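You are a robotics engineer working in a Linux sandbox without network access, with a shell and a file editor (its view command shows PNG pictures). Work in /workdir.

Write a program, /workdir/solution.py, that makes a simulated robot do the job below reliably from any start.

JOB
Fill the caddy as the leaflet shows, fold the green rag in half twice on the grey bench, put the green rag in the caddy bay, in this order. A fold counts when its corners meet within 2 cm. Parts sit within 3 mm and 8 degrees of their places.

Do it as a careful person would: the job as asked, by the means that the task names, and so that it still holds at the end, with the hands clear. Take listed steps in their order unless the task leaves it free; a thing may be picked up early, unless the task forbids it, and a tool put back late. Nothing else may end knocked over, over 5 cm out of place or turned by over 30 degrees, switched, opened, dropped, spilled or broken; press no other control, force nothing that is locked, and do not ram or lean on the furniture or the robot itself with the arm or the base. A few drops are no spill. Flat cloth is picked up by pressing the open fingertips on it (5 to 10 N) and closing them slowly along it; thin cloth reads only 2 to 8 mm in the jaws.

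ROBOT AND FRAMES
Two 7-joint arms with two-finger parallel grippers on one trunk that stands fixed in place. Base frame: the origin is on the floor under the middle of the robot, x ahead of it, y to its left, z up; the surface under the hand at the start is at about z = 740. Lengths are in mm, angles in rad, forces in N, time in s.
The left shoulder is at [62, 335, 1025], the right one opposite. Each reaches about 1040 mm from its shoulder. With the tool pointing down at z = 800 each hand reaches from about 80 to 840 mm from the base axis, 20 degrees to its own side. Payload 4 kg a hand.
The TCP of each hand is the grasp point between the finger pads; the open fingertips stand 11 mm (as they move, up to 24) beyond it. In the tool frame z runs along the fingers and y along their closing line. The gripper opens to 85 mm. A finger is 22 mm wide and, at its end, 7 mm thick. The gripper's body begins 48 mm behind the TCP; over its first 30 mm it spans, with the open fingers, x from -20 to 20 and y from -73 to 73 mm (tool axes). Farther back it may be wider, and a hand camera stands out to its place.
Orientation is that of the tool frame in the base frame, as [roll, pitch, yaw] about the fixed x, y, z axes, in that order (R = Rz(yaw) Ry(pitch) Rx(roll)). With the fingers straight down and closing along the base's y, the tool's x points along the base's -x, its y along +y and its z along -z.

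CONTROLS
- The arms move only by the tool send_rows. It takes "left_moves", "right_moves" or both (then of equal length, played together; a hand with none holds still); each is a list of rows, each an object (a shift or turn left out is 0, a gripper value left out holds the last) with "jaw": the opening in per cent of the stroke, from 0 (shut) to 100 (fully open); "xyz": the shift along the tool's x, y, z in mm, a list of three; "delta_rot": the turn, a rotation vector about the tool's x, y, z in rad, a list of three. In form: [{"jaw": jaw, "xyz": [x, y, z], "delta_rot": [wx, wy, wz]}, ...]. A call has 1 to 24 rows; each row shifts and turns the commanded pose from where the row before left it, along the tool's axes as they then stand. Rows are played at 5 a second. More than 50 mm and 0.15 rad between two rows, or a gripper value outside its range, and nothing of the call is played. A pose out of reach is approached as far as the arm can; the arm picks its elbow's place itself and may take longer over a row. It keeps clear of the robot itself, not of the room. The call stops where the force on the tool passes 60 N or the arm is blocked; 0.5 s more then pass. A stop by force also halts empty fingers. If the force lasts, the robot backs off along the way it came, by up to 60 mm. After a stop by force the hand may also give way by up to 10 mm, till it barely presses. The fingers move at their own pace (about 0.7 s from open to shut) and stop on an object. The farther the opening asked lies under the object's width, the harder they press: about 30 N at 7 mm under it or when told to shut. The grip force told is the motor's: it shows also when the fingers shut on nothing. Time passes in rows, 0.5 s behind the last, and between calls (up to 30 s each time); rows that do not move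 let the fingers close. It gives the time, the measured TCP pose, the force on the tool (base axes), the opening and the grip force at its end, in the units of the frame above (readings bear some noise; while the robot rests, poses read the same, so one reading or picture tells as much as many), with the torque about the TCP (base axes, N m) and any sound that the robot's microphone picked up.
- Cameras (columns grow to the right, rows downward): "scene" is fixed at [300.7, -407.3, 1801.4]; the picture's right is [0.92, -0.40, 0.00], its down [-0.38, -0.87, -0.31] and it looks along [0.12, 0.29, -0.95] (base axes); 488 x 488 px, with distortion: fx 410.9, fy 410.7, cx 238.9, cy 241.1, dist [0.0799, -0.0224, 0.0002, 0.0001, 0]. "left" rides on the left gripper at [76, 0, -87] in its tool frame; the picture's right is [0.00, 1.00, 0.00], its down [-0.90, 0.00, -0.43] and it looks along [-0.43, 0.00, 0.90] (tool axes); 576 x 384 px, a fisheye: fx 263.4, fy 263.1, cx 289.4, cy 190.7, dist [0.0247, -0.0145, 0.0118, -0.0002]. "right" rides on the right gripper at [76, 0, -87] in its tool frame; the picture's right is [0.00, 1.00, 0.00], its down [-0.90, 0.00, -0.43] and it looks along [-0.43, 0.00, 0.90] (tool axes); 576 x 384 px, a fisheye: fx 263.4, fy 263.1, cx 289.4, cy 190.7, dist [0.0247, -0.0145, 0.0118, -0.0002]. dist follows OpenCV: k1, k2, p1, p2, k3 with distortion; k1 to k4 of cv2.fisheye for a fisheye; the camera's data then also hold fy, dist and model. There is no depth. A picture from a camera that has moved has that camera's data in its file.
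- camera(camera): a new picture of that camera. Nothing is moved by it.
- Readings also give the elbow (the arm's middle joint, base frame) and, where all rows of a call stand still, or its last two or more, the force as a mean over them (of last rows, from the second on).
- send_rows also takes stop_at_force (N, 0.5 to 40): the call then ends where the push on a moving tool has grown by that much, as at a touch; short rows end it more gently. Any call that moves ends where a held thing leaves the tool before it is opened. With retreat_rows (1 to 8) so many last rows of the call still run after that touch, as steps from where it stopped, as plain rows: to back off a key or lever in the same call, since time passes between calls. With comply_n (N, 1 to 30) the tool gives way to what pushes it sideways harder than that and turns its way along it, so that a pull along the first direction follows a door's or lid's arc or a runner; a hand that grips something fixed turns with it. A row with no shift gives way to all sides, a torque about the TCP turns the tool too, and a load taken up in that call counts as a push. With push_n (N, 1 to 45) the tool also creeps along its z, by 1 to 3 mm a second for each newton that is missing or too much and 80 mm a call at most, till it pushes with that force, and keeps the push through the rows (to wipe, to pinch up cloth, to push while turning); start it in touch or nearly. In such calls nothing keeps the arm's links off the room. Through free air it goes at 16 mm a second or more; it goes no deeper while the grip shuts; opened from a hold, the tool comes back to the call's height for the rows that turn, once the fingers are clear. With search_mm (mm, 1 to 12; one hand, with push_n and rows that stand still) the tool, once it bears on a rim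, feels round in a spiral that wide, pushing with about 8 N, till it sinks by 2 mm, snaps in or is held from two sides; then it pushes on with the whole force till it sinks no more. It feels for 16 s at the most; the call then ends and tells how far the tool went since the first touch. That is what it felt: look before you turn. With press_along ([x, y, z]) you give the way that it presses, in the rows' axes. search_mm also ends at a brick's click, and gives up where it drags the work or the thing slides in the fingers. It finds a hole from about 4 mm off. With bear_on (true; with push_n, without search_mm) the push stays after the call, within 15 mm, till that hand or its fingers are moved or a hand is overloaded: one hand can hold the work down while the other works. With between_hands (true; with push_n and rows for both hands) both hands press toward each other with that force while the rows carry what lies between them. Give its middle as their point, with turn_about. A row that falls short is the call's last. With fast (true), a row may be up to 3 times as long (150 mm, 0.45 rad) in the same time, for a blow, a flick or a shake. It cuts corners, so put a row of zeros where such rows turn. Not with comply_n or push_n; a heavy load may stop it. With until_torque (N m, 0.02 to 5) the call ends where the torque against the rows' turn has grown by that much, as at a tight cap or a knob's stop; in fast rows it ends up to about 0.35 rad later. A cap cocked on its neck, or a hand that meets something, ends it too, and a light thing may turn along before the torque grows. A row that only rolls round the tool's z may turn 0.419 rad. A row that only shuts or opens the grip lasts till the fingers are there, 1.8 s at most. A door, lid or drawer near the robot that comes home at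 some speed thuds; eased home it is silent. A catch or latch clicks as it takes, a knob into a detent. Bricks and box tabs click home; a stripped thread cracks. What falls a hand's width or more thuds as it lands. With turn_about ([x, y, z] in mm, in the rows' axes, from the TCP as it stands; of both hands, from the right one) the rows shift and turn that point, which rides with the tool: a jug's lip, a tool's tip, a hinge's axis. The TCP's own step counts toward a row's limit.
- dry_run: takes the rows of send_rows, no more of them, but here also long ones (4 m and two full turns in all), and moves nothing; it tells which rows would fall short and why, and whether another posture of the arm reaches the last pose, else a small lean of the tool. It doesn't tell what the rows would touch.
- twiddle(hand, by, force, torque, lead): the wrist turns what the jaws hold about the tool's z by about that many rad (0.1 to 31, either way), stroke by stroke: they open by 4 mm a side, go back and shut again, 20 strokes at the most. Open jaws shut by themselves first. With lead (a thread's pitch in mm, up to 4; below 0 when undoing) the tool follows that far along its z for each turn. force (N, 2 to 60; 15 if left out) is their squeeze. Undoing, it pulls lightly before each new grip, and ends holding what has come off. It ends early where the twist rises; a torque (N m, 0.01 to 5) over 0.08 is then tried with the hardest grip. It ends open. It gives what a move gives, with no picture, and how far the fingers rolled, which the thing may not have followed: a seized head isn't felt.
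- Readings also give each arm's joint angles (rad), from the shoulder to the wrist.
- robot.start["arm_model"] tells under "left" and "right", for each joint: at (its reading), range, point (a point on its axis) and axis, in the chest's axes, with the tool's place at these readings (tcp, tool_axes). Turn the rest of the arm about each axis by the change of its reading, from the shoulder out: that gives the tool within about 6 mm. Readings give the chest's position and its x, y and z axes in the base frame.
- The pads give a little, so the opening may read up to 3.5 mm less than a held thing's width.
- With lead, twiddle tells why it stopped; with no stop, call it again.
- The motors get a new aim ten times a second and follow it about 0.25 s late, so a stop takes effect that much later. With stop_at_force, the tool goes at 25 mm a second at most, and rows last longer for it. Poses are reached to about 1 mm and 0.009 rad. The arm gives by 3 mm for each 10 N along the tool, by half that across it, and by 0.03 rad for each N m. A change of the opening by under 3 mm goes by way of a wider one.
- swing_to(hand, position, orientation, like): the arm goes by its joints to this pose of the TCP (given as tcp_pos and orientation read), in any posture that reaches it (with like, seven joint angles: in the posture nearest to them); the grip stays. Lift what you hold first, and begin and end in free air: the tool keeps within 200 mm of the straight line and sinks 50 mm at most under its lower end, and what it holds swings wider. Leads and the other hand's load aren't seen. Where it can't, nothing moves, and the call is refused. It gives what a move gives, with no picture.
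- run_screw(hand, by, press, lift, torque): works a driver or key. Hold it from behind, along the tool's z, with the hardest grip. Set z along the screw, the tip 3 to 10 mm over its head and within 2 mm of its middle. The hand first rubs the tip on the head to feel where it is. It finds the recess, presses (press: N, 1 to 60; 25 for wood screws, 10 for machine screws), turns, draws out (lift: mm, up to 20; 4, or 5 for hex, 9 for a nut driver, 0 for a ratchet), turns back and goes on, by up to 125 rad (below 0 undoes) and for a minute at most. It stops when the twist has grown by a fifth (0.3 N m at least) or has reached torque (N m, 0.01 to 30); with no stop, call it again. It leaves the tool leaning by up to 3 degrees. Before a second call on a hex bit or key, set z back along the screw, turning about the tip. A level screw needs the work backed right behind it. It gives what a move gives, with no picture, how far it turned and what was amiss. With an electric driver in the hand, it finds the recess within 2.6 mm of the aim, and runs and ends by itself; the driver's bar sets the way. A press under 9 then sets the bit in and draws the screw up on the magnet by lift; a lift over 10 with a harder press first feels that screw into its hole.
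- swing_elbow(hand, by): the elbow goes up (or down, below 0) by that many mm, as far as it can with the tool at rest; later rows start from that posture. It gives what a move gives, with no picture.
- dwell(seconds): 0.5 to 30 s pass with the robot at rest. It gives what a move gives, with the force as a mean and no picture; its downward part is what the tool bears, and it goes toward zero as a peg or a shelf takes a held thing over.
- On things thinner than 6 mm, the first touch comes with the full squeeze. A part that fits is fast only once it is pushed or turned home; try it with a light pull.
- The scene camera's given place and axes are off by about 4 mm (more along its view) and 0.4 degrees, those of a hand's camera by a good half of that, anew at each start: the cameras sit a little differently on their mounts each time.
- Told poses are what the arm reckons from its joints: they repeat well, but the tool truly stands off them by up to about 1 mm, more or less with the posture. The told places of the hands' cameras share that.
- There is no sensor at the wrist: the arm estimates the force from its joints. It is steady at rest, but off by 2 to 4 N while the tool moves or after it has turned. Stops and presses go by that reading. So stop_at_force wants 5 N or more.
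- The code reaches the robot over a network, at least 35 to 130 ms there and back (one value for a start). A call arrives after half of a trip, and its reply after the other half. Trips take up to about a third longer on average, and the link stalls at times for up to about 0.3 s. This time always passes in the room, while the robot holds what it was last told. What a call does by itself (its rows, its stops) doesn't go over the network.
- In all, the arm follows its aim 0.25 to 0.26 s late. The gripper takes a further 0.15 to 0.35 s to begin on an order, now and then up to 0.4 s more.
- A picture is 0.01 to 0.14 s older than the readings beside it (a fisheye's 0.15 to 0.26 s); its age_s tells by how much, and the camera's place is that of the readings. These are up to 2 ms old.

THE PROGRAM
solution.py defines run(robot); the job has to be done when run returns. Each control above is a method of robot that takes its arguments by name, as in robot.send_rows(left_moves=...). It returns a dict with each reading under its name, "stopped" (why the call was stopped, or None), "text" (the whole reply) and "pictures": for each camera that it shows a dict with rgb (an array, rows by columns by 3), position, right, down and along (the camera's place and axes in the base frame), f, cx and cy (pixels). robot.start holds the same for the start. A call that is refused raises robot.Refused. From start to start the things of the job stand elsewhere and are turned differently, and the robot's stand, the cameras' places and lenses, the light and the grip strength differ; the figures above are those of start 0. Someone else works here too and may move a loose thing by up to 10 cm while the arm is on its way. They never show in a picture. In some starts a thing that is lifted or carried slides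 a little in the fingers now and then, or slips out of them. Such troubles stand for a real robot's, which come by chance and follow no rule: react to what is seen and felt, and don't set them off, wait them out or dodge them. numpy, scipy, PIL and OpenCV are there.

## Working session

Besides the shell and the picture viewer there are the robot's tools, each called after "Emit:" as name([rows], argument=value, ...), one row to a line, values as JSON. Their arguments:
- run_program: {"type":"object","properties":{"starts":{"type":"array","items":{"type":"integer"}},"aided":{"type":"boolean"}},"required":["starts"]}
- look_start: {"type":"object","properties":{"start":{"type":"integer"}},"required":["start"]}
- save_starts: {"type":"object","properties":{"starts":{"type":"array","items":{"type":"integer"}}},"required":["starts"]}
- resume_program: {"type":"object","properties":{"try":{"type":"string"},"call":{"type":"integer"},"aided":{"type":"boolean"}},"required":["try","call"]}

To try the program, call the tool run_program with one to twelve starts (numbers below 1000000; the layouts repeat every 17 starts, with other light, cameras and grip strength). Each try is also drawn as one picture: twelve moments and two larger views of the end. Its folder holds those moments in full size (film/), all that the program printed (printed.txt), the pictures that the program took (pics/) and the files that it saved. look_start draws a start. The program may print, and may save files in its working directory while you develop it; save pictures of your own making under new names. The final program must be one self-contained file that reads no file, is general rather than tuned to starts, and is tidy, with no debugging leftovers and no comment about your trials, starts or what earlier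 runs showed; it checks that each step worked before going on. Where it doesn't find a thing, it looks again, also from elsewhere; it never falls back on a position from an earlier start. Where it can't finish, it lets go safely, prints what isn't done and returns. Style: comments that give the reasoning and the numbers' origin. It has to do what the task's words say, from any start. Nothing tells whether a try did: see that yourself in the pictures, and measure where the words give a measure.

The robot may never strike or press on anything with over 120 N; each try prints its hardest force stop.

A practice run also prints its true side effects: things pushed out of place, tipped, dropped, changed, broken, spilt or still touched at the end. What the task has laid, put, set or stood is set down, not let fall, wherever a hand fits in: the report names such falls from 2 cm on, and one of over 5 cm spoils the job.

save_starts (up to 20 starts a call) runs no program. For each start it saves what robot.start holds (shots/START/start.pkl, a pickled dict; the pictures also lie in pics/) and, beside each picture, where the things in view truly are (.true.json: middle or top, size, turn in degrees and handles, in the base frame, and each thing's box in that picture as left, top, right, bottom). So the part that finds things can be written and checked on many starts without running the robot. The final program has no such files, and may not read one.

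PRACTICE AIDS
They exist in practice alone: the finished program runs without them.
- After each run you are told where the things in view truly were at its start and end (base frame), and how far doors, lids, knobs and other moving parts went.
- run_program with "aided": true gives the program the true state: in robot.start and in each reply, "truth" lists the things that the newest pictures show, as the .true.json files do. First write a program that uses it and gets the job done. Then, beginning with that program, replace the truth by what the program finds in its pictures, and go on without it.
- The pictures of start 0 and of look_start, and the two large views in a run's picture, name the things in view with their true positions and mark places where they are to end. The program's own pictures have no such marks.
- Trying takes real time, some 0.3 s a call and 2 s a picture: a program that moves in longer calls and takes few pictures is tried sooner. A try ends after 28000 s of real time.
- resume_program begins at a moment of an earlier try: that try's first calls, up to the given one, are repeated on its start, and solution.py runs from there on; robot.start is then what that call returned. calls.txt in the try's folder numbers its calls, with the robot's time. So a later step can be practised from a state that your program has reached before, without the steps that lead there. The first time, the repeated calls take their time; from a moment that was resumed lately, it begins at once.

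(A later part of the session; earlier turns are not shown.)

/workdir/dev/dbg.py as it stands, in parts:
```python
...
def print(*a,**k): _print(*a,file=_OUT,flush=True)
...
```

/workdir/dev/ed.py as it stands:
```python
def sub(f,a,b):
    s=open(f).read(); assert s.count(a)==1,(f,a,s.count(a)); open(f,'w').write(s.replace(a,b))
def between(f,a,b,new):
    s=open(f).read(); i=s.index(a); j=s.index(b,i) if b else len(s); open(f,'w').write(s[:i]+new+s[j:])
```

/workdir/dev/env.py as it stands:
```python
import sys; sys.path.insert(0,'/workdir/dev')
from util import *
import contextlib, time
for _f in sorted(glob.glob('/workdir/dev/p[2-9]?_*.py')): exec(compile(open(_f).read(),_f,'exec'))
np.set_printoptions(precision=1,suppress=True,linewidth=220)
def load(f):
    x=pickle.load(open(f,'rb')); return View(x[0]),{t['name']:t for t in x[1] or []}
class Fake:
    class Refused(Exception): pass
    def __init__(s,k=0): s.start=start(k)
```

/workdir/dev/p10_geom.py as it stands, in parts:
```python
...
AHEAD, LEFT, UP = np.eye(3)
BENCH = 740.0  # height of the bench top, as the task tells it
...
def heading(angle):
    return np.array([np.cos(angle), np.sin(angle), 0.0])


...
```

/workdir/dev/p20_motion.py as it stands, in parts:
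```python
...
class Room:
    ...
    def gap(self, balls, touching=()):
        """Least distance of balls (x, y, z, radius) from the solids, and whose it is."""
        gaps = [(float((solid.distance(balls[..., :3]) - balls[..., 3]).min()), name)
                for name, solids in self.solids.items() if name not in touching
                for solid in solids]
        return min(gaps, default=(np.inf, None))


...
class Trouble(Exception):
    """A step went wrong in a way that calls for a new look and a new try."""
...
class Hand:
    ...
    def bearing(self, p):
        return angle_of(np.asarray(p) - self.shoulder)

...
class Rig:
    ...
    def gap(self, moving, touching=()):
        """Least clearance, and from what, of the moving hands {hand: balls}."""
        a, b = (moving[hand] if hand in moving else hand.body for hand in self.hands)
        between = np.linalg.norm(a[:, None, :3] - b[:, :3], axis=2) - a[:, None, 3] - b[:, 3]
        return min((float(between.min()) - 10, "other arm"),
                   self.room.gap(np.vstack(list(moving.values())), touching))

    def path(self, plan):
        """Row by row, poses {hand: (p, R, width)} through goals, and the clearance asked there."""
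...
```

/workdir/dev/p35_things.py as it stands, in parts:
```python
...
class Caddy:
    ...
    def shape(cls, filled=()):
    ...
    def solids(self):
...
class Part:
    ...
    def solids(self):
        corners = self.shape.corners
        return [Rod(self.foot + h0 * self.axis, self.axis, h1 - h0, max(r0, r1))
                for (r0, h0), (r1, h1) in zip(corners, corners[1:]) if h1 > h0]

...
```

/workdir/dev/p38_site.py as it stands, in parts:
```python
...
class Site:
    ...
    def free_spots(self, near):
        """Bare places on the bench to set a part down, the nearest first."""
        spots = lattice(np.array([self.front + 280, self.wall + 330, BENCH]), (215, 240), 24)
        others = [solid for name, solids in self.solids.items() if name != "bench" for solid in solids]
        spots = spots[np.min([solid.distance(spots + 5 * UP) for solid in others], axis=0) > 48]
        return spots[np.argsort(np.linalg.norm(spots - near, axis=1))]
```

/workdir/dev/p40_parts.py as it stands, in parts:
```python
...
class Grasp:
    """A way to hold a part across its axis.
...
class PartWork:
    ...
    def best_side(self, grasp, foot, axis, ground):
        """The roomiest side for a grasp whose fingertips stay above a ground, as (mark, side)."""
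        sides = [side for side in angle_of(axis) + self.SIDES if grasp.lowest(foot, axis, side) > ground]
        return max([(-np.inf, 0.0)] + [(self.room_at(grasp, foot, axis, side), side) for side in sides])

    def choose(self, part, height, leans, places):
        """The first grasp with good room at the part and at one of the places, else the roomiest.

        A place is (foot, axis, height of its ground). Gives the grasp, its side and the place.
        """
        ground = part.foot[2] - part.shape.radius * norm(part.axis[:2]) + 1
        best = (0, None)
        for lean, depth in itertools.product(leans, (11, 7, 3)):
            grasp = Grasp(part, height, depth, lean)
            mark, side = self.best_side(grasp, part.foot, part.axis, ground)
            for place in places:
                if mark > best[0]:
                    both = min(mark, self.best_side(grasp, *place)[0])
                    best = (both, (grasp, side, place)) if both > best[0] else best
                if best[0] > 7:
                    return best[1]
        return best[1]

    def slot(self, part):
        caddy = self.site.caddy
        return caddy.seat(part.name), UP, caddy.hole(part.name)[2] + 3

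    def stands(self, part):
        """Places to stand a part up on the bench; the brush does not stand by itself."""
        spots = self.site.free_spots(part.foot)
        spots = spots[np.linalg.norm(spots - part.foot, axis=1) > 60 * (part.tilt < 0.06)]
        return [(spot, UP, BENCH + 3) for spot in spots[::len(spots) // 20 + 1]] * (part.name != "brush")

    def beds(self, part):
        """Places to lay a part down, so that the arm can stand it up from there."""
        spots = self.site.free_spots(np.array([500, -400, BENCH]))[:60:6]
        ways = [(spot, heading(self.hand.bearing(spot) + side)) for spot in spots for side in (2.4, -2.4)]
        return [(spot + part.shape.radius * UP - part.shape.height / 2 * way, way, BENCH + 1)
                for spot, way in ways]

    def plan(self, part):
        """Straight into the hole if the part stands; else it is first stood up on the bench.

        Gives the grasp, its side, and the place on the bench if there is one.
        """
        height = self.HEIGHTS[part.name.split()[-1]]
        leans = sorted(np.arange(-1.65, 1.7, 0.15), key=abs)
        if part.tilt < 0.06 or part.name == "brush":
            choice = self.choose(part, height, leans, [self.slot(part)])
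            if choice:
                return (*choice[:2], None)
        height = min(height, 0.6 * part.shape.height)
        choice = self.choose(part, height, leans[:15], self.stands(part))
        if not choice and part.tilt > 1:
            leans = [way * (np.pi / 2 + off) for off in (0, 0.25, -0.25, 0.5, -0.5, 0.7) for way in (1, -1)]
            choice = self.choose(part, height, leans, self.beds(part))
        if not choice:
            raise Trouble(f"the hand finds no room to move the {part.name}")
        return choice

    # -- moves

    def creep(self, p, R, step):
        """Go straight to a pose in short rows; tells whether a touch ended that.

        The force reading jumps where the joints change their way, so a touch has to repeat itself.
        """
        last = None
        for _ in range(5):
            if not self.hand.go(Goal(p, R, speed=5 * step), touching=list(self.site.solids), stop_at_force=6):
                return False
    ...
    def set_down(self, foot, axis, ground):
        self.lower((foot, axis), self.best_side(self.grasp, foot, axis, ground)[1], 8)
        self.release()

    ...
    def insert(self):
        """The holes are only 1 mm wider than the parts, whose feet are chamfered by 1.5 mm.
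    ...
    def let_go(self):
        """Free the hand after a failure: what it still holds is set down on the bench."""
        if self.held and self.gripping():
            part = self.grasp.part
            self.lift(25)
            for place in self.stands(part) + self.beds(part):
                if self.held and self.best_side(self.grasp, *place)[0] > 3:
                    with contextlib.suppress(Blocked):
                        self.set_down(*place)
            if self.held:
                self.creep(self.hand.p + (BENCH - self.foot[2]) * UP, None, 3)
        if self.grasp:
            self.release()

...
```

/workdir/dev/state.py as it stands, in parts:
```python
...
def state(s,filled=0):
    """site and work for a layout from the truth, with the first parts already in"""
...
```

```bash
cd /workdir; cat dev/state.py tmp/s2.py tmp/brief.sh dev/t_parts.py dev/dbg_parts.py dev/dbg.py dev/var.sh dev/ed.py; ls tmp
```

```text
from env import *
TN=dict(zip(SHAPES,['grey dropper bottle','brown dropper bottle','orange dropper bottle','red stippling brush','white rinsing cup','yellow pigment jar']))
LAY=pickle.load(open('/workdir/tmp/lay.pkl','rb'))
def state(s,filled=0):
    """site and work for a layout from the truth, with the first parts already in"""
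    tr=LAY[s%17]; rig=Rig(Fake()); site=Site(rig); b=tr['grey bench']; c=np.array(b.get('top',b.get('centre')))
    site.front,site.left,site.wall=c[0]-415,c[1]+620,c[1]-620
    site.solids.update({"bench":[Box([c[0],c[1],700],[830,1240,40])],"wall":[Box([700,site.wall-50,0],[2000,100,2500])]})
    site.filled=list(SHAPES)[:filled]; t=tr['paint caddy']; site.set_caddy(turn(UP*np.radians(t['yaw'])),at_height(t['centre'],740))
    t=tr['paint caddy leaflet']; R=turn(UP*np.radians(t['yaw']+90)); f=at_height(t['centre'],740)-R[:,0]*67; leaning=R@axes_along(LEAFLET_UP)
    site.solids["leaflet"]=[Box(f+20*leaning[:,0],[40,420,297],leaning),Box(f+120*R[:,0],[150,420,100],R)]
    t=tr['bottle board']; site.solids['board']=[Box(at_height(t['centre'],740),[190,130,8],turn(UP*np.radians(t['yaw'])))]
    for p in site.parts[filled:]:
        t=tr[TN[p.name]]; p.axis=UP if t['tilt']<3 else turn(UP*np.radians(t['yaw']))@turn(LEFT*np.radians(t['tilt']))@UP; p.foot=np.array(t['centre'])-p.axis*p.shape.height/2; site.note(p)
    for h,y in((rig.left,300),(rig.right,-300)): put(h,*(lambda g:(g.p,g.R))(h.tip_at(np.array([450.,y,1060]),0.0)))
    return rig,site,PartWork(rig,site)
def put(h,p,R,w=85):
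    q=h.posture(p,R); n=h.name
    h.rig.readings.update({n+'_tcp_pos':p,n+'_orientation':Rotation.from_matrix(R).as_euler('xyz'),n+'_joint angles':q,n+'_elbow':h.arm.forward(q)[2][3],n+'_gripper_width':w})
import sys; sys.path.insert(0,'/workdir/dev')
from state import *
rng=np.random.default_rng(int(sys.argv[1])); res={}
for it in range(int(sys.argv[2])):
    s=int(rng.integers(17)); k=int(rng.choice([0,2,3,3,4,5])); rig,site,w=state(s,k); p=site.parts[k]; site.solids.pop(p.name)
    for q in site.parts[k+1:]:
        if q.tilt>.06: q.foot,q.axis=at_height(q.middle,740),UP; site.note(q)
    while 1:
        c=np.array([site.front+rng.uniform(40,380),rng.uniform(site.wall+60,site.caddy.t[1]),740.]); a=heading(rng.uniform(0,7))
        if rng.random()<.15: c=site.caddy.bay+[*rng.uniform(-25,25,2),0]
        p.foot,p.axis=c+UP*p.shape.radius-a*p.shape.height/2,a
        b=np.array([[*(p.foot+a*h),p.shape.radius] for h in np.linspace(0,p.shape.height,8)])
        if rig.room.gap(b,['bench','bay'])[0]>3: break
    site.note(p); out=[]; t0=time.time()
    for _ in range(4):
        try: g,side,place=w.plan(p)
        except Trouble as e: out.append('FAIL'); break
        out.append(f"l{g.lean:.2f}"+('' if not place else 'S' if place[1][2]>.5 else 'B'))
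        p.foot,p.axis=(place or w.slot(p))[:2]; site.note(p)
        if not place: break
    print(s,p.name,c.round().tolist(),round(angle_of(a),1),*out,f'{time.time()-t0:.0f}s',flush=True)
#!/bin/bash
# brief.sh run : the unusual lines of each start's log
for d in /workdir/runs/$1_start*; do echo "== $(basename $d)"; grep -v "check 0.[4-9][0-9] \[-\?[01],-\?[01],-\?[01]\]\|held True err \[-\?[01],-\?[01],-\?[0-2]\] [01]/[01]\|seated True 0.[4-9]\|creep True \[-\?[01]\.[0-9],-\?[01]\.[0-9],-1[6-9]\|plan.*None$" $d/out.txt | cut -c1-${2:-190}; done
def run(robot):
    rig=Rig(robot)
    try:
        site=Site(rig); site.survey(); w=PartWork(rig,site); w.fill(); site.go_home(rig.right); rig.right.look(); note(rig,'DONE')
    except Trouble as e: note(rig,'TROUBLE',e)
    except Exception: print(_tb.format_exc()[-900:])
TN=dict(zip(SHAPES,['grey dropper bottle','brown dropper bottle','orange dropper bottle','red stippling brush','white rinsing cup','yellow pigment jar']))
def _r(v,k=1): return str(np.round(v,k).tolist() if k else np.round(v).astype(int).tolist()).replace(', ',',')
def _err(rig,part):
    t=T(rig,TN[part.name]); return f"{_r(part.middle-t['centre'],0)} {np.degrees(part.tilt):.0f}/{t['tilt']}" if t and part.foot is not None else 'none'
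def _cad(s):
    t=T(s.rig,'paint caddy'); return t and f"cad {_r((s.caddy.t-t['centre'])[:2])} {np.degrees(s.caddy.yaw)-t['yaw']:.1f}"
hook(Site,'survey',lambda s,r: note(s.rig,'site',s.front,s.left,s.wall,_cad(s),_r(s.rig.right.mount*[1,1,1,300,300,300])))
hook(Site,'spot_parts',lambda s,r,parts,*a: note(s.rig,'found',*[p.name[:3]+f' {p.seen:.2f} '+_err(s.rig,p) for p in parts]))
hook(PartWork,'plan',lambda s,r,part: note(s.rig,'plan',part.name,f'lean {r[0].lean:.2f} d{r[0].depth} side {wrap(r[1]):.1f}',r[2] and (_r(r[2][0],0),_r(r[2][1]))))
_SEEN=[]
hook(Part,'refine',lambda s,r,*a,**k: _SEEN.append(r[0]))
hook(PartWork,'check',lambda s,r,part: note(s.rig,f' check {_SEEN[-1]:.2f}',_err(s.rig,part)))
def _held(s):
    p=s.grasp.part; t=T(s.rig,TN[p.name]); a=s.hand.R@s.held[1]
    return t and f"err {_r(s.foot+a*p.shape.height/2-t['centre'],0)} {np.degrees(np.arccos(min(a[2],1))):.0f}/{t['tilt']}"
def _foot(s): return _r(s.foot-s.site.caddy.hole(s.grasp.part.name))
hook(PartWork,'creep',lambda s,r,*a,**k: s.held and note(s.rig,' creep',r,_foot(s),_r(s.hand.force,0)))
hook(PartWork,'seated',lambda s,r,p,v: note(s.rig,' seated',r,f'{_SEEN[-1]:.2f}',_err(s.rig,p)))
hook(PartWork,'gauge',lambda s,r: note(s.rig,' GAUGE',_r(s._h[0]),'>',_r(s.held[0]),_r(np.degrees(s.held[1]-s._h[1])[:2]),_held(s)),lambda s: setattr(s,'_h',s.held))
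hook(Site,'track_caddy',lambda s,r,v: 'PW' in _TRUTH and _TRUTH['PW'].held and note(s.rig,' held',r,_held(_TRUTH['PW']),_cad(s)))
hook(PartWork,'__init__',lambda s,r,*a: _TRUTH.__setitem__('PW',s))


# ---- development hooks (not part of the final program)
import time as _time, pickle as _pickle, json as _json, traceback as _tb
_T0=_time.time()
np.set_printoptions(precision=1,suppress=True,linewidth=200)
_N=[0]; _K=[0]; _TRUTH={}
_oldcall=Rig.call
_LOG=open('log.jsonl','w'); _OUT=open('out.txt','w'); _print=print
def print(*a,**k): _print(*a,file=_OUT,flush=True)
def _call(self,control,**a):
    _N[0]+=1
    rep=_oldcall(self,control,**a)
    for t in rep.get('truth') or []: _TRUTH[t['name']]=t
    if rep.get('stopped') and 'as was asked' not in rep['stopped']: print(f'  !{_N[0]} STOP',rep['stopped'][:160])
    if control=='send_rows':
        extra=[k+': '+str(v) for k,v in rep.items() if not k.startswith(('head pan','left_','right_','chest','truth','pictures','text','stopped','clock')) and 'joints allow' not in k and not k.startswith(('stop','hardest'))]
        if extra: print(f'  !{_N[0]}',[e.replace('approached as far as the arm can','').replace('(1 is at the shoulder)','')[:200] for e in extra])
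    rec={k:v for k,v in rep.items() if k not in('pictures','text')}
    rec['n']=_N[0]; rec['control']=control; rec['real']=round(_time.time()-_T0,1)
    rec['args']={k:v for k,v in a.items() if not k.endswith('_moves')}
    if control=='camera':
        _K[0]+=1; _pickle.dump((rep['pictures'][a['camera']],rep.get('truth'),{**{k:v for k,v in self.readings.items() if k.startswith(('left_','right_'))},'mount':getattr(self,a['camera']).mount if a['camera']!='scene' else None}),open(f"v{_K[0]:03d}_{_N[0]}{a['camera'][0]}.pkl",'wb'))
    _LOG.write(_json.dumps(rec,default=str)+'\n'); _LOG.flush()
    return rep
Rig.call=_call
_oldinit=Rig.__init__
def _init(self,robot): _pickle.dump({k:v for k,v in robot.start.items() if k!='pictures'},open('start.pkl','wb')); _oldinit(self,robot)
Rig.__init__=_init
def T(rig,name):
    for t in rig.readings.get('truth') or []: _TRUTH[t['name']]=t
    return _TRUTH.get(name)
def note(rig,*a): print(f"[{_N[0]} v{_K[0]} t={rig.readings['clock']:.0f}]",*a)
def corners(rig):
    t=T(rig,'green rag'); return np.array(t['own_corners']) if t else None
def spread4(rig):
    c=corners(rig); d=np.linalg.norm(c[:,None,:2]-c[None,:,:2],axis=2); o=np.argsort(c[:,2]); r=(c-c.mean(0)).round().astype(int)
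    return f"max {d.max():.0f} x {r[:,0].tolist()} y {r[:,1].tolist()} z {(c[:,2]-740).astype(int).tolist()}"
def hook(cls,name,after=None,before=None):
    old=getattr(cls,name)
    def new(self,*a,**k):
        if before: before(self,*a,**k)
        r=old(self,*a,**k)
        if after: after(self,r,*a,**k)
        return r
    setattr(cls,name,new)
cd /workdir/dev; echo "VAR=$1" > var.py; shift; ./mk.sh p10_geom.py p20_motion.py dbg.py arm.py var.py "$@"
def sub(f,a,b):
    s=open(f).read(); assert s.count(a)==1,(f,a,s.count(a)); open(f,'w').write(s.replace(a,b))
def between(f,a,b,new):
    s=open(f).read(); i=s.index(a); j=s.index(b,i) if b else len(s); open(f,'w').write(s[:i]+new+s[j:])
a.png
b.png
b1.py
bands.py
brief.sh
c1.py
cad.py
cal.pkl
chk.py
col.py
el.py
fk
g1.py
g2.py
h0.png
h1.png
h2.py
held.py
lay.pkl
lg2.py
m.png
o1.txt
o2.txt
pz.py
r1.py
r2.py
rr.py
rv.py
s1.py
s2.py
sc0.png
sc1.png
sc2.png
shear.py
so.py
tp.py
tp2.py
tplan.py
ts.py
vv.py
z.py
```

```bash
cd /workdir/tmp; export OMP_NUM_THREADS=1; cat > s3.py <<'E'
import sys; sys.path.insert(0,'/workdir/dev')
from state import *
for s in (1,4,12):
  rig,site,w=state(s,0); p=site.parts[0]
  print('layout',s,'front',round(site.front),'wall',round(site.wall),'caddy',site.caddy.t.round())
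  site.solids.pop(p.name)
  leans=np.arange(-1.5,1.51,.15)
  for c in (site.free_spots(np.array([500,-400,740]))[0],site.free_spots(np.array([620,-300,740]))[0],site.free_spots(np.array([400,-400,740]))[0]):
    print(' spot',c.round(), 'bearing',round(w.hand.bearing(c),2)); print('       ',' '.join(f'{l:4.1f}' for l in leans))
    f=lambda m:'   .' if m<0 else f'{m:4.0f}'
    print('  stand',*[f(max(w.best_side(Grasp(p,37,d,l),c,UP,743)[0] for d in(3,))) for l in leans])
    for h in np.arange(1.2,5.2,.4):
        a=heading(w.hand.bearing(c)+h); foot=c+12.5*UP-39*a
        print(f'  {h:5.1f}',*[f(max(w.best_side(Grasp(p,37,d,l),foot,a,741)[0] for d in(3,))) for l in leans])
E
time python s3.py
```

```text
layout 1 front 360 wall -690 caddy [553. -85. 740.]
 spot [ 616. -456.  740.] bearing -0.22
        -1.5 -1.4 -1.2 -1.1 -0.9 -0.8 -0.6 -0.5 -0.3 -0.2 -0.0  0.1  0.3  0.4  0.6  0.7  0.9  1.0  1.2  1.3  1.5
  stand    .    .    .    3    9   15   16   16   16   16   16   16   16   16   16   15    9    3    .    .    .
    1.2   16   16   16   12    3    .    .    .    .    .    .    .    .    .    .    .    3   11   15   16   16
    1.6   16   16   11    .    .    .    .    .    .    .    .    .    .    .    .    .    .    5   11   16   16
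    2.0   16   15   12    .    .    .    .    .    .    .    .    .    .    .    .    .    5    9   12   15   16
    2.4   15   15   15   15    .    .    .    .    .    .    .    .    .    .    .    .    .   15   15   15   16
    2.8    7    9    .    .    .    .    .    .    .    .    .    .    .    .    .    .    .    .    .   15   15
    3.2    .    .    .    .    .    .    .    .    .    .    .    .    .    .    .    .    .    .    .   15   16
    3.6   15   15    .    .    .    .    .    .    .    .    .    .    .    .    .    .    .    .    .   15   16
    4.0   16   15   15   15   14    .    .    .    .    .    .    .    .    .    .    .   14   15   15   15   16
    4.4   16   16   16   16    .    .    .    .    .    .    .    .    .    .    .    .    .   16   16   16   16
    4.8   16   16   16   10    .    .    .    .    .    .    .    .    .    .    .    .    .   10   16   16   16
 spot [ 664. -288.  740.] bearing 0.08
        -1.5 -1.4 -1.2 -1.1 -0.9 -0.8 -0.6 -0.5 -0.3 -0.2 -0.0  0.1  0.3  0.4  0.6  0.7  0.9  1.0  1.2  1.3  1.5
  stand    .    .    1   15   15   16   16   16   16   16   16   16   16   16   16   15    .    .    .    .    .
    1.2   16   16   15   15   15    .    .    .    .    .    .    .    .    .    .    .   15   15   15   16   16
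    1.6   15   16   16   16    .    .    .    .    .    .    .    .    .    .    .   14   16   16   16   16   15
    2.0   15   10   12   15   10    .    .    .    .    .    .    .    .    .    .   15   16   15   12   10   15
    2.4   16    5    2    .    .    .    .    .    .    .    .    .    .    .    .    .    .    .    2    5   16
    2.8   15    .    .    .    .    .    .    .    .    .    .    .    .    .    .    .    .    .    .    6   16
    3.2    .    .    .    .    .    .    .    .    .    .    .    .    .    .    .    .    .    .    .   15   16
    3.6   15   15   14    .    .    .    .    .    .    .    .    .    .    .    .    .    .    .   14   15   16
    4.0   16   15   13    5    .    .    .    .    .    .    .    .    .    .    .    .    .    5   13   15   16
    4.4   16    9    .    .    .    .    .    .    .    .    .    .    .    .    .    .    .    .    .    9   16
    4.8   15    4    .    .    .    .    .    .    .    .    .    .    .    .    .    .    .    .    .    4   15
 spot [ 448. -576.  740.] bearing -0.56
        -1.5 -1.4 -1.2 -1.1 -0.9 -0.8 -0.6 -0.5 -0.3 -0.2 -0.0  0.1  0.3  0.4  0.6  0.7  0.9  1.0  1.2  1.3  1.5
  stand    .    .   10   14   14   15   15   15   15   15   15   16   16   16   16   16   15    2    .    .    .
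    1.2   15   16   16   16   16    7    .    .    .    .    .    .    .    .   14   14   14   15   15   15   15
    1.6   16   15   13    .    .    .    .    .    .    .    .    .    .    .    .    .   13   15   15   15   15
    2.0   16   15   13    .    .    .    .    .    .    .    .    .    .    .    .    .    .   15   15   15   15
    2.4   16   14   14    .    .    .    .    .    .    .    .    .    .    .    .    .    .    .   14   14   16
    2.8   15    .    .    .    .    .    .    .    .    .    .    .    .    .    .    .    .    .    .    .   15
    3.2    .    .    .    .    .    .    .    .    .    .    .    .    .    .    .    .    .    .    .    .   15
    3.6   14    .    .    .    .    .    .    .    .    .    .    .    .    .    .    .    .    .    .    .   15
    4.0   15   14   14    2    .    .    .    .    .    .    .    .    .    .    .    .    .    2   14   14   15
    4.4   15    3    .    .    .    .    .    .    .    .    .    .    .    .    .    .    .    .    .    6   15
    4.8   11    .    .    .    .    .    .    .    .    .    .    .    .    .    .    .    .    .    .    .   15
layout 4 front 210 wall -640 caddy [414. -33. 740.]
 spot [ 538. -406.  740.] bearing -0.15
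        -1.5 -1.4 -1.2 -1.1 -0.9 -0.8 -0.6 -0.5 -0.3 -0.2 -0.0  0.1  0.3  0.4  0.6  0.7  0.9  1.0  1.2  1.3  1.5
  stand    .    .    .    .   10   14   15   16   16   16   15   16   16   16   16    9    .    .    .    .    .
    1.2   16   10    6    4    .    .    .    .    .    .    .    .    .    .    .    3    4    4    6   10   16
    1.6   16   13    6    .    .    .    .    .    .    .    .    .    .    .    .    .    .    .    6   13   16
    2.0   16   12   12    8    .    .    .    .    .    .    .    .    .    .    .    .    .    8   12   12   16
    2.4   16   10    .    .    .    .    .    .    .    .    .    .    .    .    .    .    .    .    .   10   16
    2.8   15    .    .    .    .    .    .    .    .    .    .    .    .    .    .    .    .    .    .    .   16
    3.2   14    .    .    .    .    .    .    .    .    .    .    .    .    .    .    .    .    .    .    .   15
    3.6   15    9    .    .    .    .    .    .    .    .    .    .    .    .    .    .    .    .    .    9   16
    4.0   16   14   10    .    .    .    .    .    .    .    .    .    .    .    .    .    .    .   10   14   16
    4.4   16    9    3    3    .    .    .    .    .    .    .    .    .    .    .    .    .    2    3    9   16
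    4.8   16   14   15    9    .    .    .    .    .    .    .    .    .    .    .    .    .    9   15   14   16
 spot [ 562. -310.  740.] bearing 0.05
        -1.5 -1.4 -1.2 -1.1 -0.9 -0.8 -0.6 -0.5 -0.3 -0.2 -0.0  0.1  0.3  0.4  0.6  0.7  0.9  1.0  1.2  1.3  1.5
  stand    .    .   14   15   15   15   15   16   16   16   16   16   16   16   16   16   16    3    .    .    .
    1.2   15   16   16   16    9    .    .    .    .    .    .    .    .    .    .    2    9   15   15   16   15
    1.6   15   15   16   16   16   12    .    .    .    .    .    .    .    4   14   15   15   15   16   15   15
    2.0   14   15   14   15   10    .    .    .    .    .    .    .    .    .    .   14   15   15   14   15   14
    2.4   16    9    4    .    .    .    .    .    .    .    .    .    .    .    .    .    .    .    4    9   15
    2.8   15   14    .    .    .    .    .    .    .    .    .    .    .    .    .    .    .    .    .   14   15
    3.2    .    .    .    .    .    .    .    .    .    .    .    .    .    .    .    .    .    .    .    .   15
    3.6   15   14    .    .    .    .    .    .    .    .    .    .    .    .    .    .    .    .    .   14   15
    4.0   16   15    5    .    .    .    .    .    .    .    .    .    .    .    .    .    .    4   13   15   16
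    4.4   15   12    5    .    .    .    .    .    .    .    .    .    .    .    .    .    .    .    5   12   15
    4.8   14   11    9    9    9    9    .    .    .    .    .    .    .    .    .    8    8    8    9   11   14
 spot [ 394. -502.  740.] bearing -0.47
        -1.5 -1.4 -1.2 -1.1 -0.9 -0.8 -0.6 -0.5 -0.3 -0.2 -0.0  0.1  0.3  0.4  0.6  0.7  0.9  1.0  1.2  1.3  1.5
  stand    .    .    .    .    .    .   14   15   15   15   15   15   16   16   16   16   14    .    .    .    .
    1.2   15   15    2    .    .    .    .    .    .    .    .    .    .    .    .    .    .    7   15   15   15
    1.6   16   15    5    3    .    .    .    .    .    .    .    .    .    .    .    .    .   10   15   15   16
    2.0   16   14    .    .    .    .    .    .    .    .    .    .    .    .    .    .    .    .   15   14   16
    2.4   15    .    .    .    .    .    .    .    .    .    .    .    .    .    .    .    .    .    .    .   15
    2.8   15    .    .    .    .    .    .    .    .    .    .    .    .    .    .    .    .    .    .    .   15
    3.2   14    .    .    .    .    .    .    .    .    .    .    .    .    .    .    .    .    .    .    .   15
    3.6    .    .    .    .    .    .    .    .    .    .    .    .    .    .    .    .    .    .    .    .    .
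    4.0   14    .    .    .    .    .    .    .    .    .    .    .    .    .    .    .    .    .    .    .   14
    4.4   14   14    .    .    .    .    .    .    .    .    .    .    .    .    .    .    .    .    .   14   14
    4.8   15    9    .    .    .    .    .    .    .    .    .    .    .    .    .    .    .    .    .    9   16
layout 12 front 310 wall -690 caddy [489. -94. 740.]
 spot [ 590. -408.  740.] bearing -0.14
        -1.5 -1.4 -1.2 -1.1 -0.9 -0.8 -0.6 -0.5 -0.3 -0.2 -0.0  0.1  0.3  0.4  0.6  0.7  0.9  1.0  1.2  1.3  1.5
  stand    .    .   15   15   15   15   16   16   16   16   16   16   16   16   16   16   16    3    .    .    .
    1.2   16   16   16   16   15   11    .    .    .    .    .    .    .    .   14   15   15   15   15   16   16
    1.6   16   16   16   16   16   12    .    .    .    .    .    .    .    5   15   15   15   16   16   16   16
    2.0   16   15   15   15   11    .    .    .    .    .    .    .    .    .    .   15   15   15   15   15   16
    2.4   16   15   15   15    .    .    .    .    .    .    .    .    .    .    .    .    .   15   15   15   16
    2.8   15    5    .    .    .    .    .    .    .    .    .    .    .    .    .    .    .    .    .   14   16
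    3.2    .    .    .    .    .    .    .    .    .    .    .    .    .    .    .    .    .    .    .   14   16
    3.6   15    .    .    .    .    .    .    .    .    .    .    .    .    .    .    .    .    .    .   15   16
    4.0   16   15   15   15    .    .    .    .    .    .    .    .    .    .    .    .    .   15   15   15   16
    4.4   16   15   15   16   16    3    .    .    .    .    .    .    .    .    .    3   15   16   15   15   16
    4.8   16   16   16   16   16    .    .    .    .    .    .    .    .    .    .    .   15   15   16   16   16
 spot [ 614. -312.  740.] bearing 0.04
        -1.5 -1.4 -1.2 -1.1 -0.9 -0.8 -0.6 -0.5 -0.3 -0.2 -0.0  0.1  0.3  0.4  0.6  0.7  0.9  1.0  1.2  1.3  1.5
  stand    .    .   15   15   15   15   16   16   16   16   16   16   16   16   16   16   16    3    .    .    .
    1.2   16   16   16   16   15   11    .    .    .    .    .    .    .    .   14   15   15   15   15   16   16
    1.6   16   16   16   16   14    6    .    .    .    .    .    .    .    5   15   15   15   16   16   16   16
    2.0   16   15   15   15    9    .    .    .    .    .    .    .    .    .    .   15   15   15   15   15   16
    2.4   16   15   15   15    .    .    .    .    .    .    .    .    .    .    .    .    .   15   15   15   16
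    2.8   15   14    .    .    .    .    .    .    .    .    .    .    .    .    .    .    .    .    .   15   16
    3.2    .    .    .    .    .    .    .    .    .    .    .    .    .    .    .    .    .    .    .   15   16
    3.6   15   15    .    .    .    .    .    .    .    .    .    .    .    .    .    .    .    .    .   15   16
    4.0   16   15   15    6    .    .    .    .    .    .    .    .    .    .    .    .   14   15   15   15   16
    4.4   16   15   16   16   16   12    .    .    .    .    .    .    .    4   15   15   15   16   16   15   16
    4.8   16   16   16   16   16   12    .    .    .    .    .    .    .    5   15   15   15   15   16   16   16
 spot [ 590. -408.  740.] bearing -0.14
        -1.5 -1.4 -1.2 -1.1 -0.9 -0.8 -0.6 -0.5 -0.3 -0.2 -0.0  0.1  0.3  0.4  0.6  0.7  0.9  1.0  1.2  1.3  1.5
  stand    .    .   15   15   15   15   16   16   16   16   16   16   16   16   16   16   16    3    .    .    .
    1.2   16   16   16   16   15   11    .    .    .    .    .    .    .    .   14   15   15   15   15   16   16
    1.6   16   16   16   16   16   12    .    .    .    .    .    .    .    5   15   15   15   16   16   16   16
    2.0   16   15   15   15   11    .    .    .    .    .    .    .    .    .    .   15   15   15   15   15   16
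    2.4   16   15   15   15    .    .    .    .    .    .    .    .    .    .    .    .    .   15   15   15   16
    2.8   15    5    .    .    .    .    .    .    .    .    .    .    .    .    .    .    .    .    .   14   16
    3.2    .    .    .    .    .    .    .    .    .    .    .    .    .    .    .    .    .    .    .   14   16
    3.6   15    .    .    .    .    .    .    .    .    .    .    .    .    .    .    .    .    .    .   15   16
    4.0   16   15   15   15    .    .    .    .    .    .    .    .    .    .    .    .    .   15   15   15   16
    4.4   16   15   15   16   16    3    .    .    .    .    .    .    .    .    .    3   15   16   15   15   16
    4.8   16   16   16   16   16    .    .    .    .    .    .    .    .    .    .    .   15   15   16   16   16
real	0m21.194s
user	0m21.109s
sys	0m0.056s
```

```bash
cd /workdir/dev; export OMP_NUM_THREADS=1; cat > /workdir/tmp/e.py <<'E'
import sys; sys.path.insert(0,'/workdir/dev')
from ed import *
f='/workdir/dev/p40_parts.py'
between(f,'    def beds(self, part):','    # -- moves','''    def beds(self, part):
        """Places to lay a part down, crosswise to the arm: only so can it be stood up from there."""
        spots = self.site.free_spots(np.array([560, -370, BENCH]))[:120:8]
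        grasps = [Grasp(part, self.height(part), 3, lean) for lean in (0.9, -0.9, 1.2, -1.2, 1.5, -1.5)]
        for spot, side in itertools.product(spots, (1.6, -1.6, 2.1, -2.1)):
            way = heading(self.hand.bearing(spot) + side)
            bed = (spot + part.shape.radius * UP - part.shape.height / 2 * way, way, BENCH + 1)
            goal = self.slot(part) if part.name == "brush" else (spot, UP, BENCH + 3)
            lying = np.linspace([*bed[0], 0], [*bed[0] + part.shape.height * way, 0], 8)
            if self.rig.room.gap(lying, ["bench", part.name])[0] > part.shape.radius + 15 and any(
                    all(self.best_side(grasp, *place)[0] > 6 for place in (bed, goal)) for grasp in grasps):
                yield bed

    def height(self, part):
        """Off the middle, a part that does not stand would swing between the pads."""
        height = self.HEIGHTS[part.name.split()[-1]]
        return height if part.tilt < 0.06 or part.name == "brush" else min(height, 0.6 * part.shape.height)

    def plan(self, part):
        """Straight into the hole if the part stands; else it is first stood up on the bench.

        Gives the grasp, its side, and the place on the bench if there is one.
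        """
        leans = sorted(np.arange(-1.65, 1.7, 0.15), key=abs)
        if part.tilt < 0.06 or part.name == "brush":
            choice = self.choose(part, leans, [self.slot(part)])
            if choice:
                return (*choice[:2], None)
        choice = self.choose(part, leans[:17], self.stands(part))
        if not choice and part.tilt > 1:
            leans = [way * (np.pi / 2 + off) for off in (0, 0.25, -0.25, 0.5, -0.5, 0.7) for way in (1, -1)]
            choice = self.choose(part, leans, list(itertools.islice(self.beds(part), 8)))
        if not choice:
            raise Trouble(f"the hand finds no room to move the {part.name}")
        return choice

''')
sub(f,'def choose(self, part, height, leans, places):','def choose(self, part, leans, places):')
sub(f,'grasp = Grasp(part, height, depth, lean)\n            mark','grasp = Grasp(part, self.height(part), depth, lean)\n            mark')
sub(f,'for place in self.stands(part) + self.beds(part):','for place in itertools.chain(self.stands(part), self.beds(part)):')
sub(f,'''                if self.held and self.best_side(self.grasp, *place)[0] > 3:
                    with contextlib.suppress(Blocked):
                        self.set_down(*place)
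            if self.held:
                self.creep(''','''                if self.best_side(self.grasp, *place)[0] > 3:
                    with contextlib.suppress(Blocked):
                        return self.set_down(*place)
            self.creep(''')
E
python /workdir/tmp/e.py; cat env.py; cd ../tmp; (python s2.py 1 14 > o1.txt & python s2.py 2 14 > o2.txt; wait); cat o1.txt o2.txt
```

```text
import sys; sys.path.insert(0,'/workdir/dev')
from util import *
import contextlib, time
for _f in sorted(glob.glob('/workdir/dev/p[2-9]?_*.py')): exec(compile(open(_f).read(),_f,'exec'))
np.set_printoptions(precision=1,suppress=True,linewidth=220)
def load(f):
    x=pickle.load(open(f,'rb')); return View(x[0]),{t['name']:t for t in x[1] or []}
class Fake:
    class Refused(Exception): pass
    def __init__(s,k=0): s.start=start(k)
8 brush [723.0, -604.0, 740.0] 0.4 FAIL 3s
14 brush [524.0, -255.0, 746.0] -2.4 FAIL 3s
13 orange bottle [359.0, -90.0, 746.0] -3.1 l1.57B l0.60S l-0.00 1s
8 orange bottle [655.0, -533.0, 740.0] -2.9 l-1.05S l-0.00 1s
12 jar [596.0, -340.0, 740.0] 1.9 l0.75S l-0.00 0s
5 jar [632.0, -308.0, 740.0] 1.3 l0.75S l-0.00 1s
6 orange bottle [564.0, -172.0, 740.0] 3.0 l1.57B l-1.20S l-0.00 2s
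15 grey bottle [625.0, -507.0, 740.0] -0.9 l-1.20S l-0.00 1s
14 cup [518.0, -263.0, 746.0] 2.9 l-1.20S l-0.00 1s
0 cup [625.0, -409.0, 740.0] -2.5 l0.90S l-0.00 1s
12 jar [609.0, -256.0, 740.0] 0.9 l-1.05S l-0.00 2s
1 brush [626.0, -382.0, 740.0] -2.2 l-1.50 0s
11 cup [510.0, -169.0, 746.0] 2.6 l0.75S l-0.00 1s
3 orange bottle [372.0, -662.0, 740.0] -2.7 l-1.20S l-0.00 1s
14 orange bottle [501.0, -294.0, 740.0] 0.6 l-1.20S l-0.00 0s
13 cup [314.0, -603.0, 740.0] 1.9 l-1.20S l-0.00 1s
5 brush [451.0, -498.0, 740.0] -1.6 FAIL 2s
3 brush [336.0, -676.0, 740.0] 1.4 FAIL 3s
8 cup [689.0, -341.0, 740.0] 2.8 l-1.05S l-0.00 1s
13 brush [543.0, -412.0, 740.0] -0.0 FAIL 2s
1 cup [474.0, -575.0, 740.0] 0.3 l-0.75S l-0.00 0s
9 brush [457.0, -81.0, 746.0] -2.1 FAIL 2s
6 grey bottle [719.0, -246.0, 740.0] -2.3 l0.90S l0.15 0s
3 brush [628.0, -614.0, 740.0] -1.5 FAIL 2s
1 grey bottle [562.0, -51.0, 746.0] -0.8 l-1.05S l-0.00 1s
10 cup [338.0, -748.0, 740.0] 0.6 l0.60S l-0.00 1s
4 orange bottle [252.0, -499.0, 740.0] 1.5 l1.57B l0.60S l-0.00 3s
13 orange bottle [388.0, -69.0, 746.0] -0.7 l-0.90S l-0.00 1s
```

```bash
cd /workdir/tmp; export OMP_NUM_THREADS=1; cat > s3.py <<'E'
import sys; sys.path.insert(0,'/workdir/dev')
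from state import *
leans=np.arange(-1.65,1.66,.15); print('       ',' '.join(f'{l:4.1f}' for l in leans))
f=lambda m:'   .' if m<0 else f'{m:4.0f}'
for s in range(17):
  rig,site,w=state(s,3); p=site.parts[3]; site.solids.pop(p.name)
  print(f'slot {s:2d}',*[f(max(w.best_side(Grasp(p,90,d,l),*w.slot(p))[0] for d in(3,7))) for l in leans])
for s in (5,13):
  rig,site,w=state(s,3); p=site.parts[3]; site.solids.pop(p.name)
  for c in (site.free_spots(np.array([560,-370,740]))[0],):
    print(' spot',c.round(), 'bearing',round(w.hand.bearing(c),2))
    for h in np.arange(0,6.2,.4):
        a=heading(w.hand.bearing(c)+h); foot=c+4.8*UP-70*a
        print(f'  {h:5.1f}',*[f(max(w.best_side(Grasp(p,90,d,l),foot,a,741)[0] for d in(3,))) for l in leans])
print(p.shape.radius, p.shape.height)
E
time python s3.py
```

```text
        -1.6 -1.5 -1.4 -1.2 -1.1 -0.9 -0.8 -0.6 -0.5 -0.3 -0.2 -0.0  0.1  0.3  0.4  0.6  0.7  0.9  1.0  1.2  1.3  1.5  1.6
slot  0    .   14   15   15   15   15   15   16   16   16   16   16   16   16   16   16   16   16   16   15   13    .    .
slot  1    .    6   14   15   15   15   15   16   16   16   16   16   16   16   16   16   16   16   15   15    .    .    .
slot  2    .   15   15   15   15   15   16   16   16   16   16   16   16   16   16   16   16   16   15   15   12    .    .
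slot  3    .    .    .    .    .   14   15   15   15   16   16   15   16   16   16   16   16   16   16   15   13    .    .
slot  4    .    .    .   14   14   14   15   15   16   16   16   16   16   16   16   16   16   16   16   15    8    .    .
slot  5    .    .    .   14   14   14   15   15   16   16   16   16   16   16   16   16   16   16   16   15   12    .    .
slot  6    .   14   15   15   15   15   16   16   16   16   16   16   16   16   16   16   16   16   15   15   13    .    .
slot  7    .    .    .   14   14   15   15   15   16   16   16   16   16   16   16   16   16   16   15   15   11    .    .
slot  8    .    .    .   14   15   15   15   15   16   16   16   16   16   16   16   16   16   16   15   15    8    .    .
slot  9    .    .    .   14   14   15   15   15   16   16   16   16   16   16   16   16   16   16   15   15   13    .    .
slot 10    .    .    .    .   14   14   15   15   16   16   16   16   16   16   16   16   16   16   16   15   13    .    .
slot 11    .   14   15   15   15   15   16   16   16   16   16   16   16   16   16   16   16   16   15   15   12    .    .
slot 12    .    .   14   14   14   15   15   15   16   16   16   16   16   16   16   16   16   16   16   15    7    .    .
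slot 13    .    .    .    .    .    .   14   15   15   15   15   15   16   16   16   16   16   16   16   15   13    .    .
slot 14    .    .   14   15   15   15   15   16   16   16   16   16   16   16   16   16   16   16   16   15   13    .    .
slot 15    .    6   15   15   15   15   16   16   16   16   16   16   16   16   16   16   16   16   15   15   10    .    .
slot 16    .   14   14   15   15   15   15   16   16   16   16   16   16   16   16   16   16   16   16   15   13    .    .
 spot [ 616. -364.  740.] bearing -0.05
    0.0    .   16    .    .    .    .    .    .    .    .    .    .    .    .    .    .    .    .    .    .    .    .    .
    0.4    .   16    .    .    .    .    .    .    .    .    .    .    .    .    .    .    .    .    .    .    .    .    .
    0.8    .   16    .    .    .    .    .    .    .    .    .    .    .    .    .    .    .    .    .    .    .   15    .
    1.2    .   16    .    .    .    .    .    .    .    .    .    .    .    .    .    .    .    .    .    .    .   16    .
    1.6    .   16    .    .    .    .    .    .    .    .    .    .    .    .    .    .    .    .    .    .    .   16    .
    2.0    .   13    .    .    .    .    .    .    .    .    .    .    .    .    .    .    .    .    .    .    .   13    .
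    2.4    .   15    .    .    .    .    .    .    .    .    .    .    .    .    .    .    .    .    .    .    .   15    .
    2.8    .    .    .    .    .    .    .    .    .    .    .    .    .    .    .    .    .    .    .    .    .   15    .
    3.2    .    .    .    .    .    .    .    .    .    .    .    .    .    .    .    .    .    .    .    .    .   15    .
    3.6    .   14    .    .    .    .    .    .    .    .    .    .    .    .    .    .    .    .    .    .    .   15    .
    4.0    .   13    .    .    .    .    .    .    .    .    .    .    .    .    .    .    .    .    .    .    .   13    .
    4.4    .   16    .    .    .    .    .    .    .    .    .    .    .    .    .    .    .    .    .    .    .   16    .
    4.8    .   16    .    .    .    .    .    .    .    .    .    .    .    .    .    .    .    .    .    .    .   16    .
    5.2    .   16    .    .    .    .    .    .    .    .    .    .    .    .    .    .    .    .    .    .    .   16    .
    5.6    .   16    .    .    .    .    .    .    .    .    .    .    .    .    .    .    .    .    .    .    .   15    .
    6.0    .   16    .    .    .    .    .    .    .    .    .    .    .    .    .    .    .    .    .    .    .    .    .
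 spot [ 562. -360.  740.] bearing -0.05
    0.0    .   16    .    .    .    .    .    .    .    .    .    .    .    .    .    .    .    .    .    .    .    .    .
    0.4    .   16    .    .    .    .    .    .    .    .    .    .    .    .    .    .    .    .    .    .    .    .    .
    0.8    .   16    .    .    .    .    .    .    .    .    .    .    .    .    .    .    .    .    .    .    .   15    .
    1.2    .   16    .    .    .    .    .    .    .    .    .    .    .    .    .    .    .    .    .    .    .   16    .
    1.6    .   15    .    .    .    .    .    .    .    .    .    .    .    .    .    .    .    .    .    .    .   15    .
    2.0    .   15    .    .    .    .    .    .    .    .    .    .    .    .    .    .    .    .    .    .    .   15    .
    2.4    .   15    .    .    .    .    .    .    .    .    .    .    .    .    .    .    .    .    .    .    .   15    .
    2.8    .    .    .    .    .    .    .    .    .    .    .    .    .    .    .    .    .    .    .    .    .   15    .
    3.2    .    .    .    .    .    .    .    .    .    .    .    .    .    .    .    .    .    .    .    .    .   15    .
    3.6    .   14    .    .    .    .    .    .    .    .    .    .    .    .    .    .    .    .    .    .    .   15    .
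    4.0    .   15    .    .    .    .    .    .    .    .    .    .    .    .    .    .    .    .    .    .    .   15    .
    4.4    .   15    .    .    .    .    .    .    .    .    .    .    .    .    .    .    .    .    .    .    .   15    .
    4.8    .   15    .    .    .    .    .    .    .    .    .    .    .    .    .    .    .    .    .    .    .   15    .
    5.2    .   16    .    .    .    .    .    .    .    .    .    .    .    .    .    .    .    .    .    .    .   16    .
    5.6    .   16    .    .    .    .    .    .    .    .    .    .    .    .    .    .    .    .    .    .    .   15    .
    6.0    .   16    .    .    .    .    .    .    .    .    .    .    .    .    .    .    .    .    .    .    .    .    .
4.8 141.0
real	1m0.914s
user	1m0.226s
sys	0m0.068s
```

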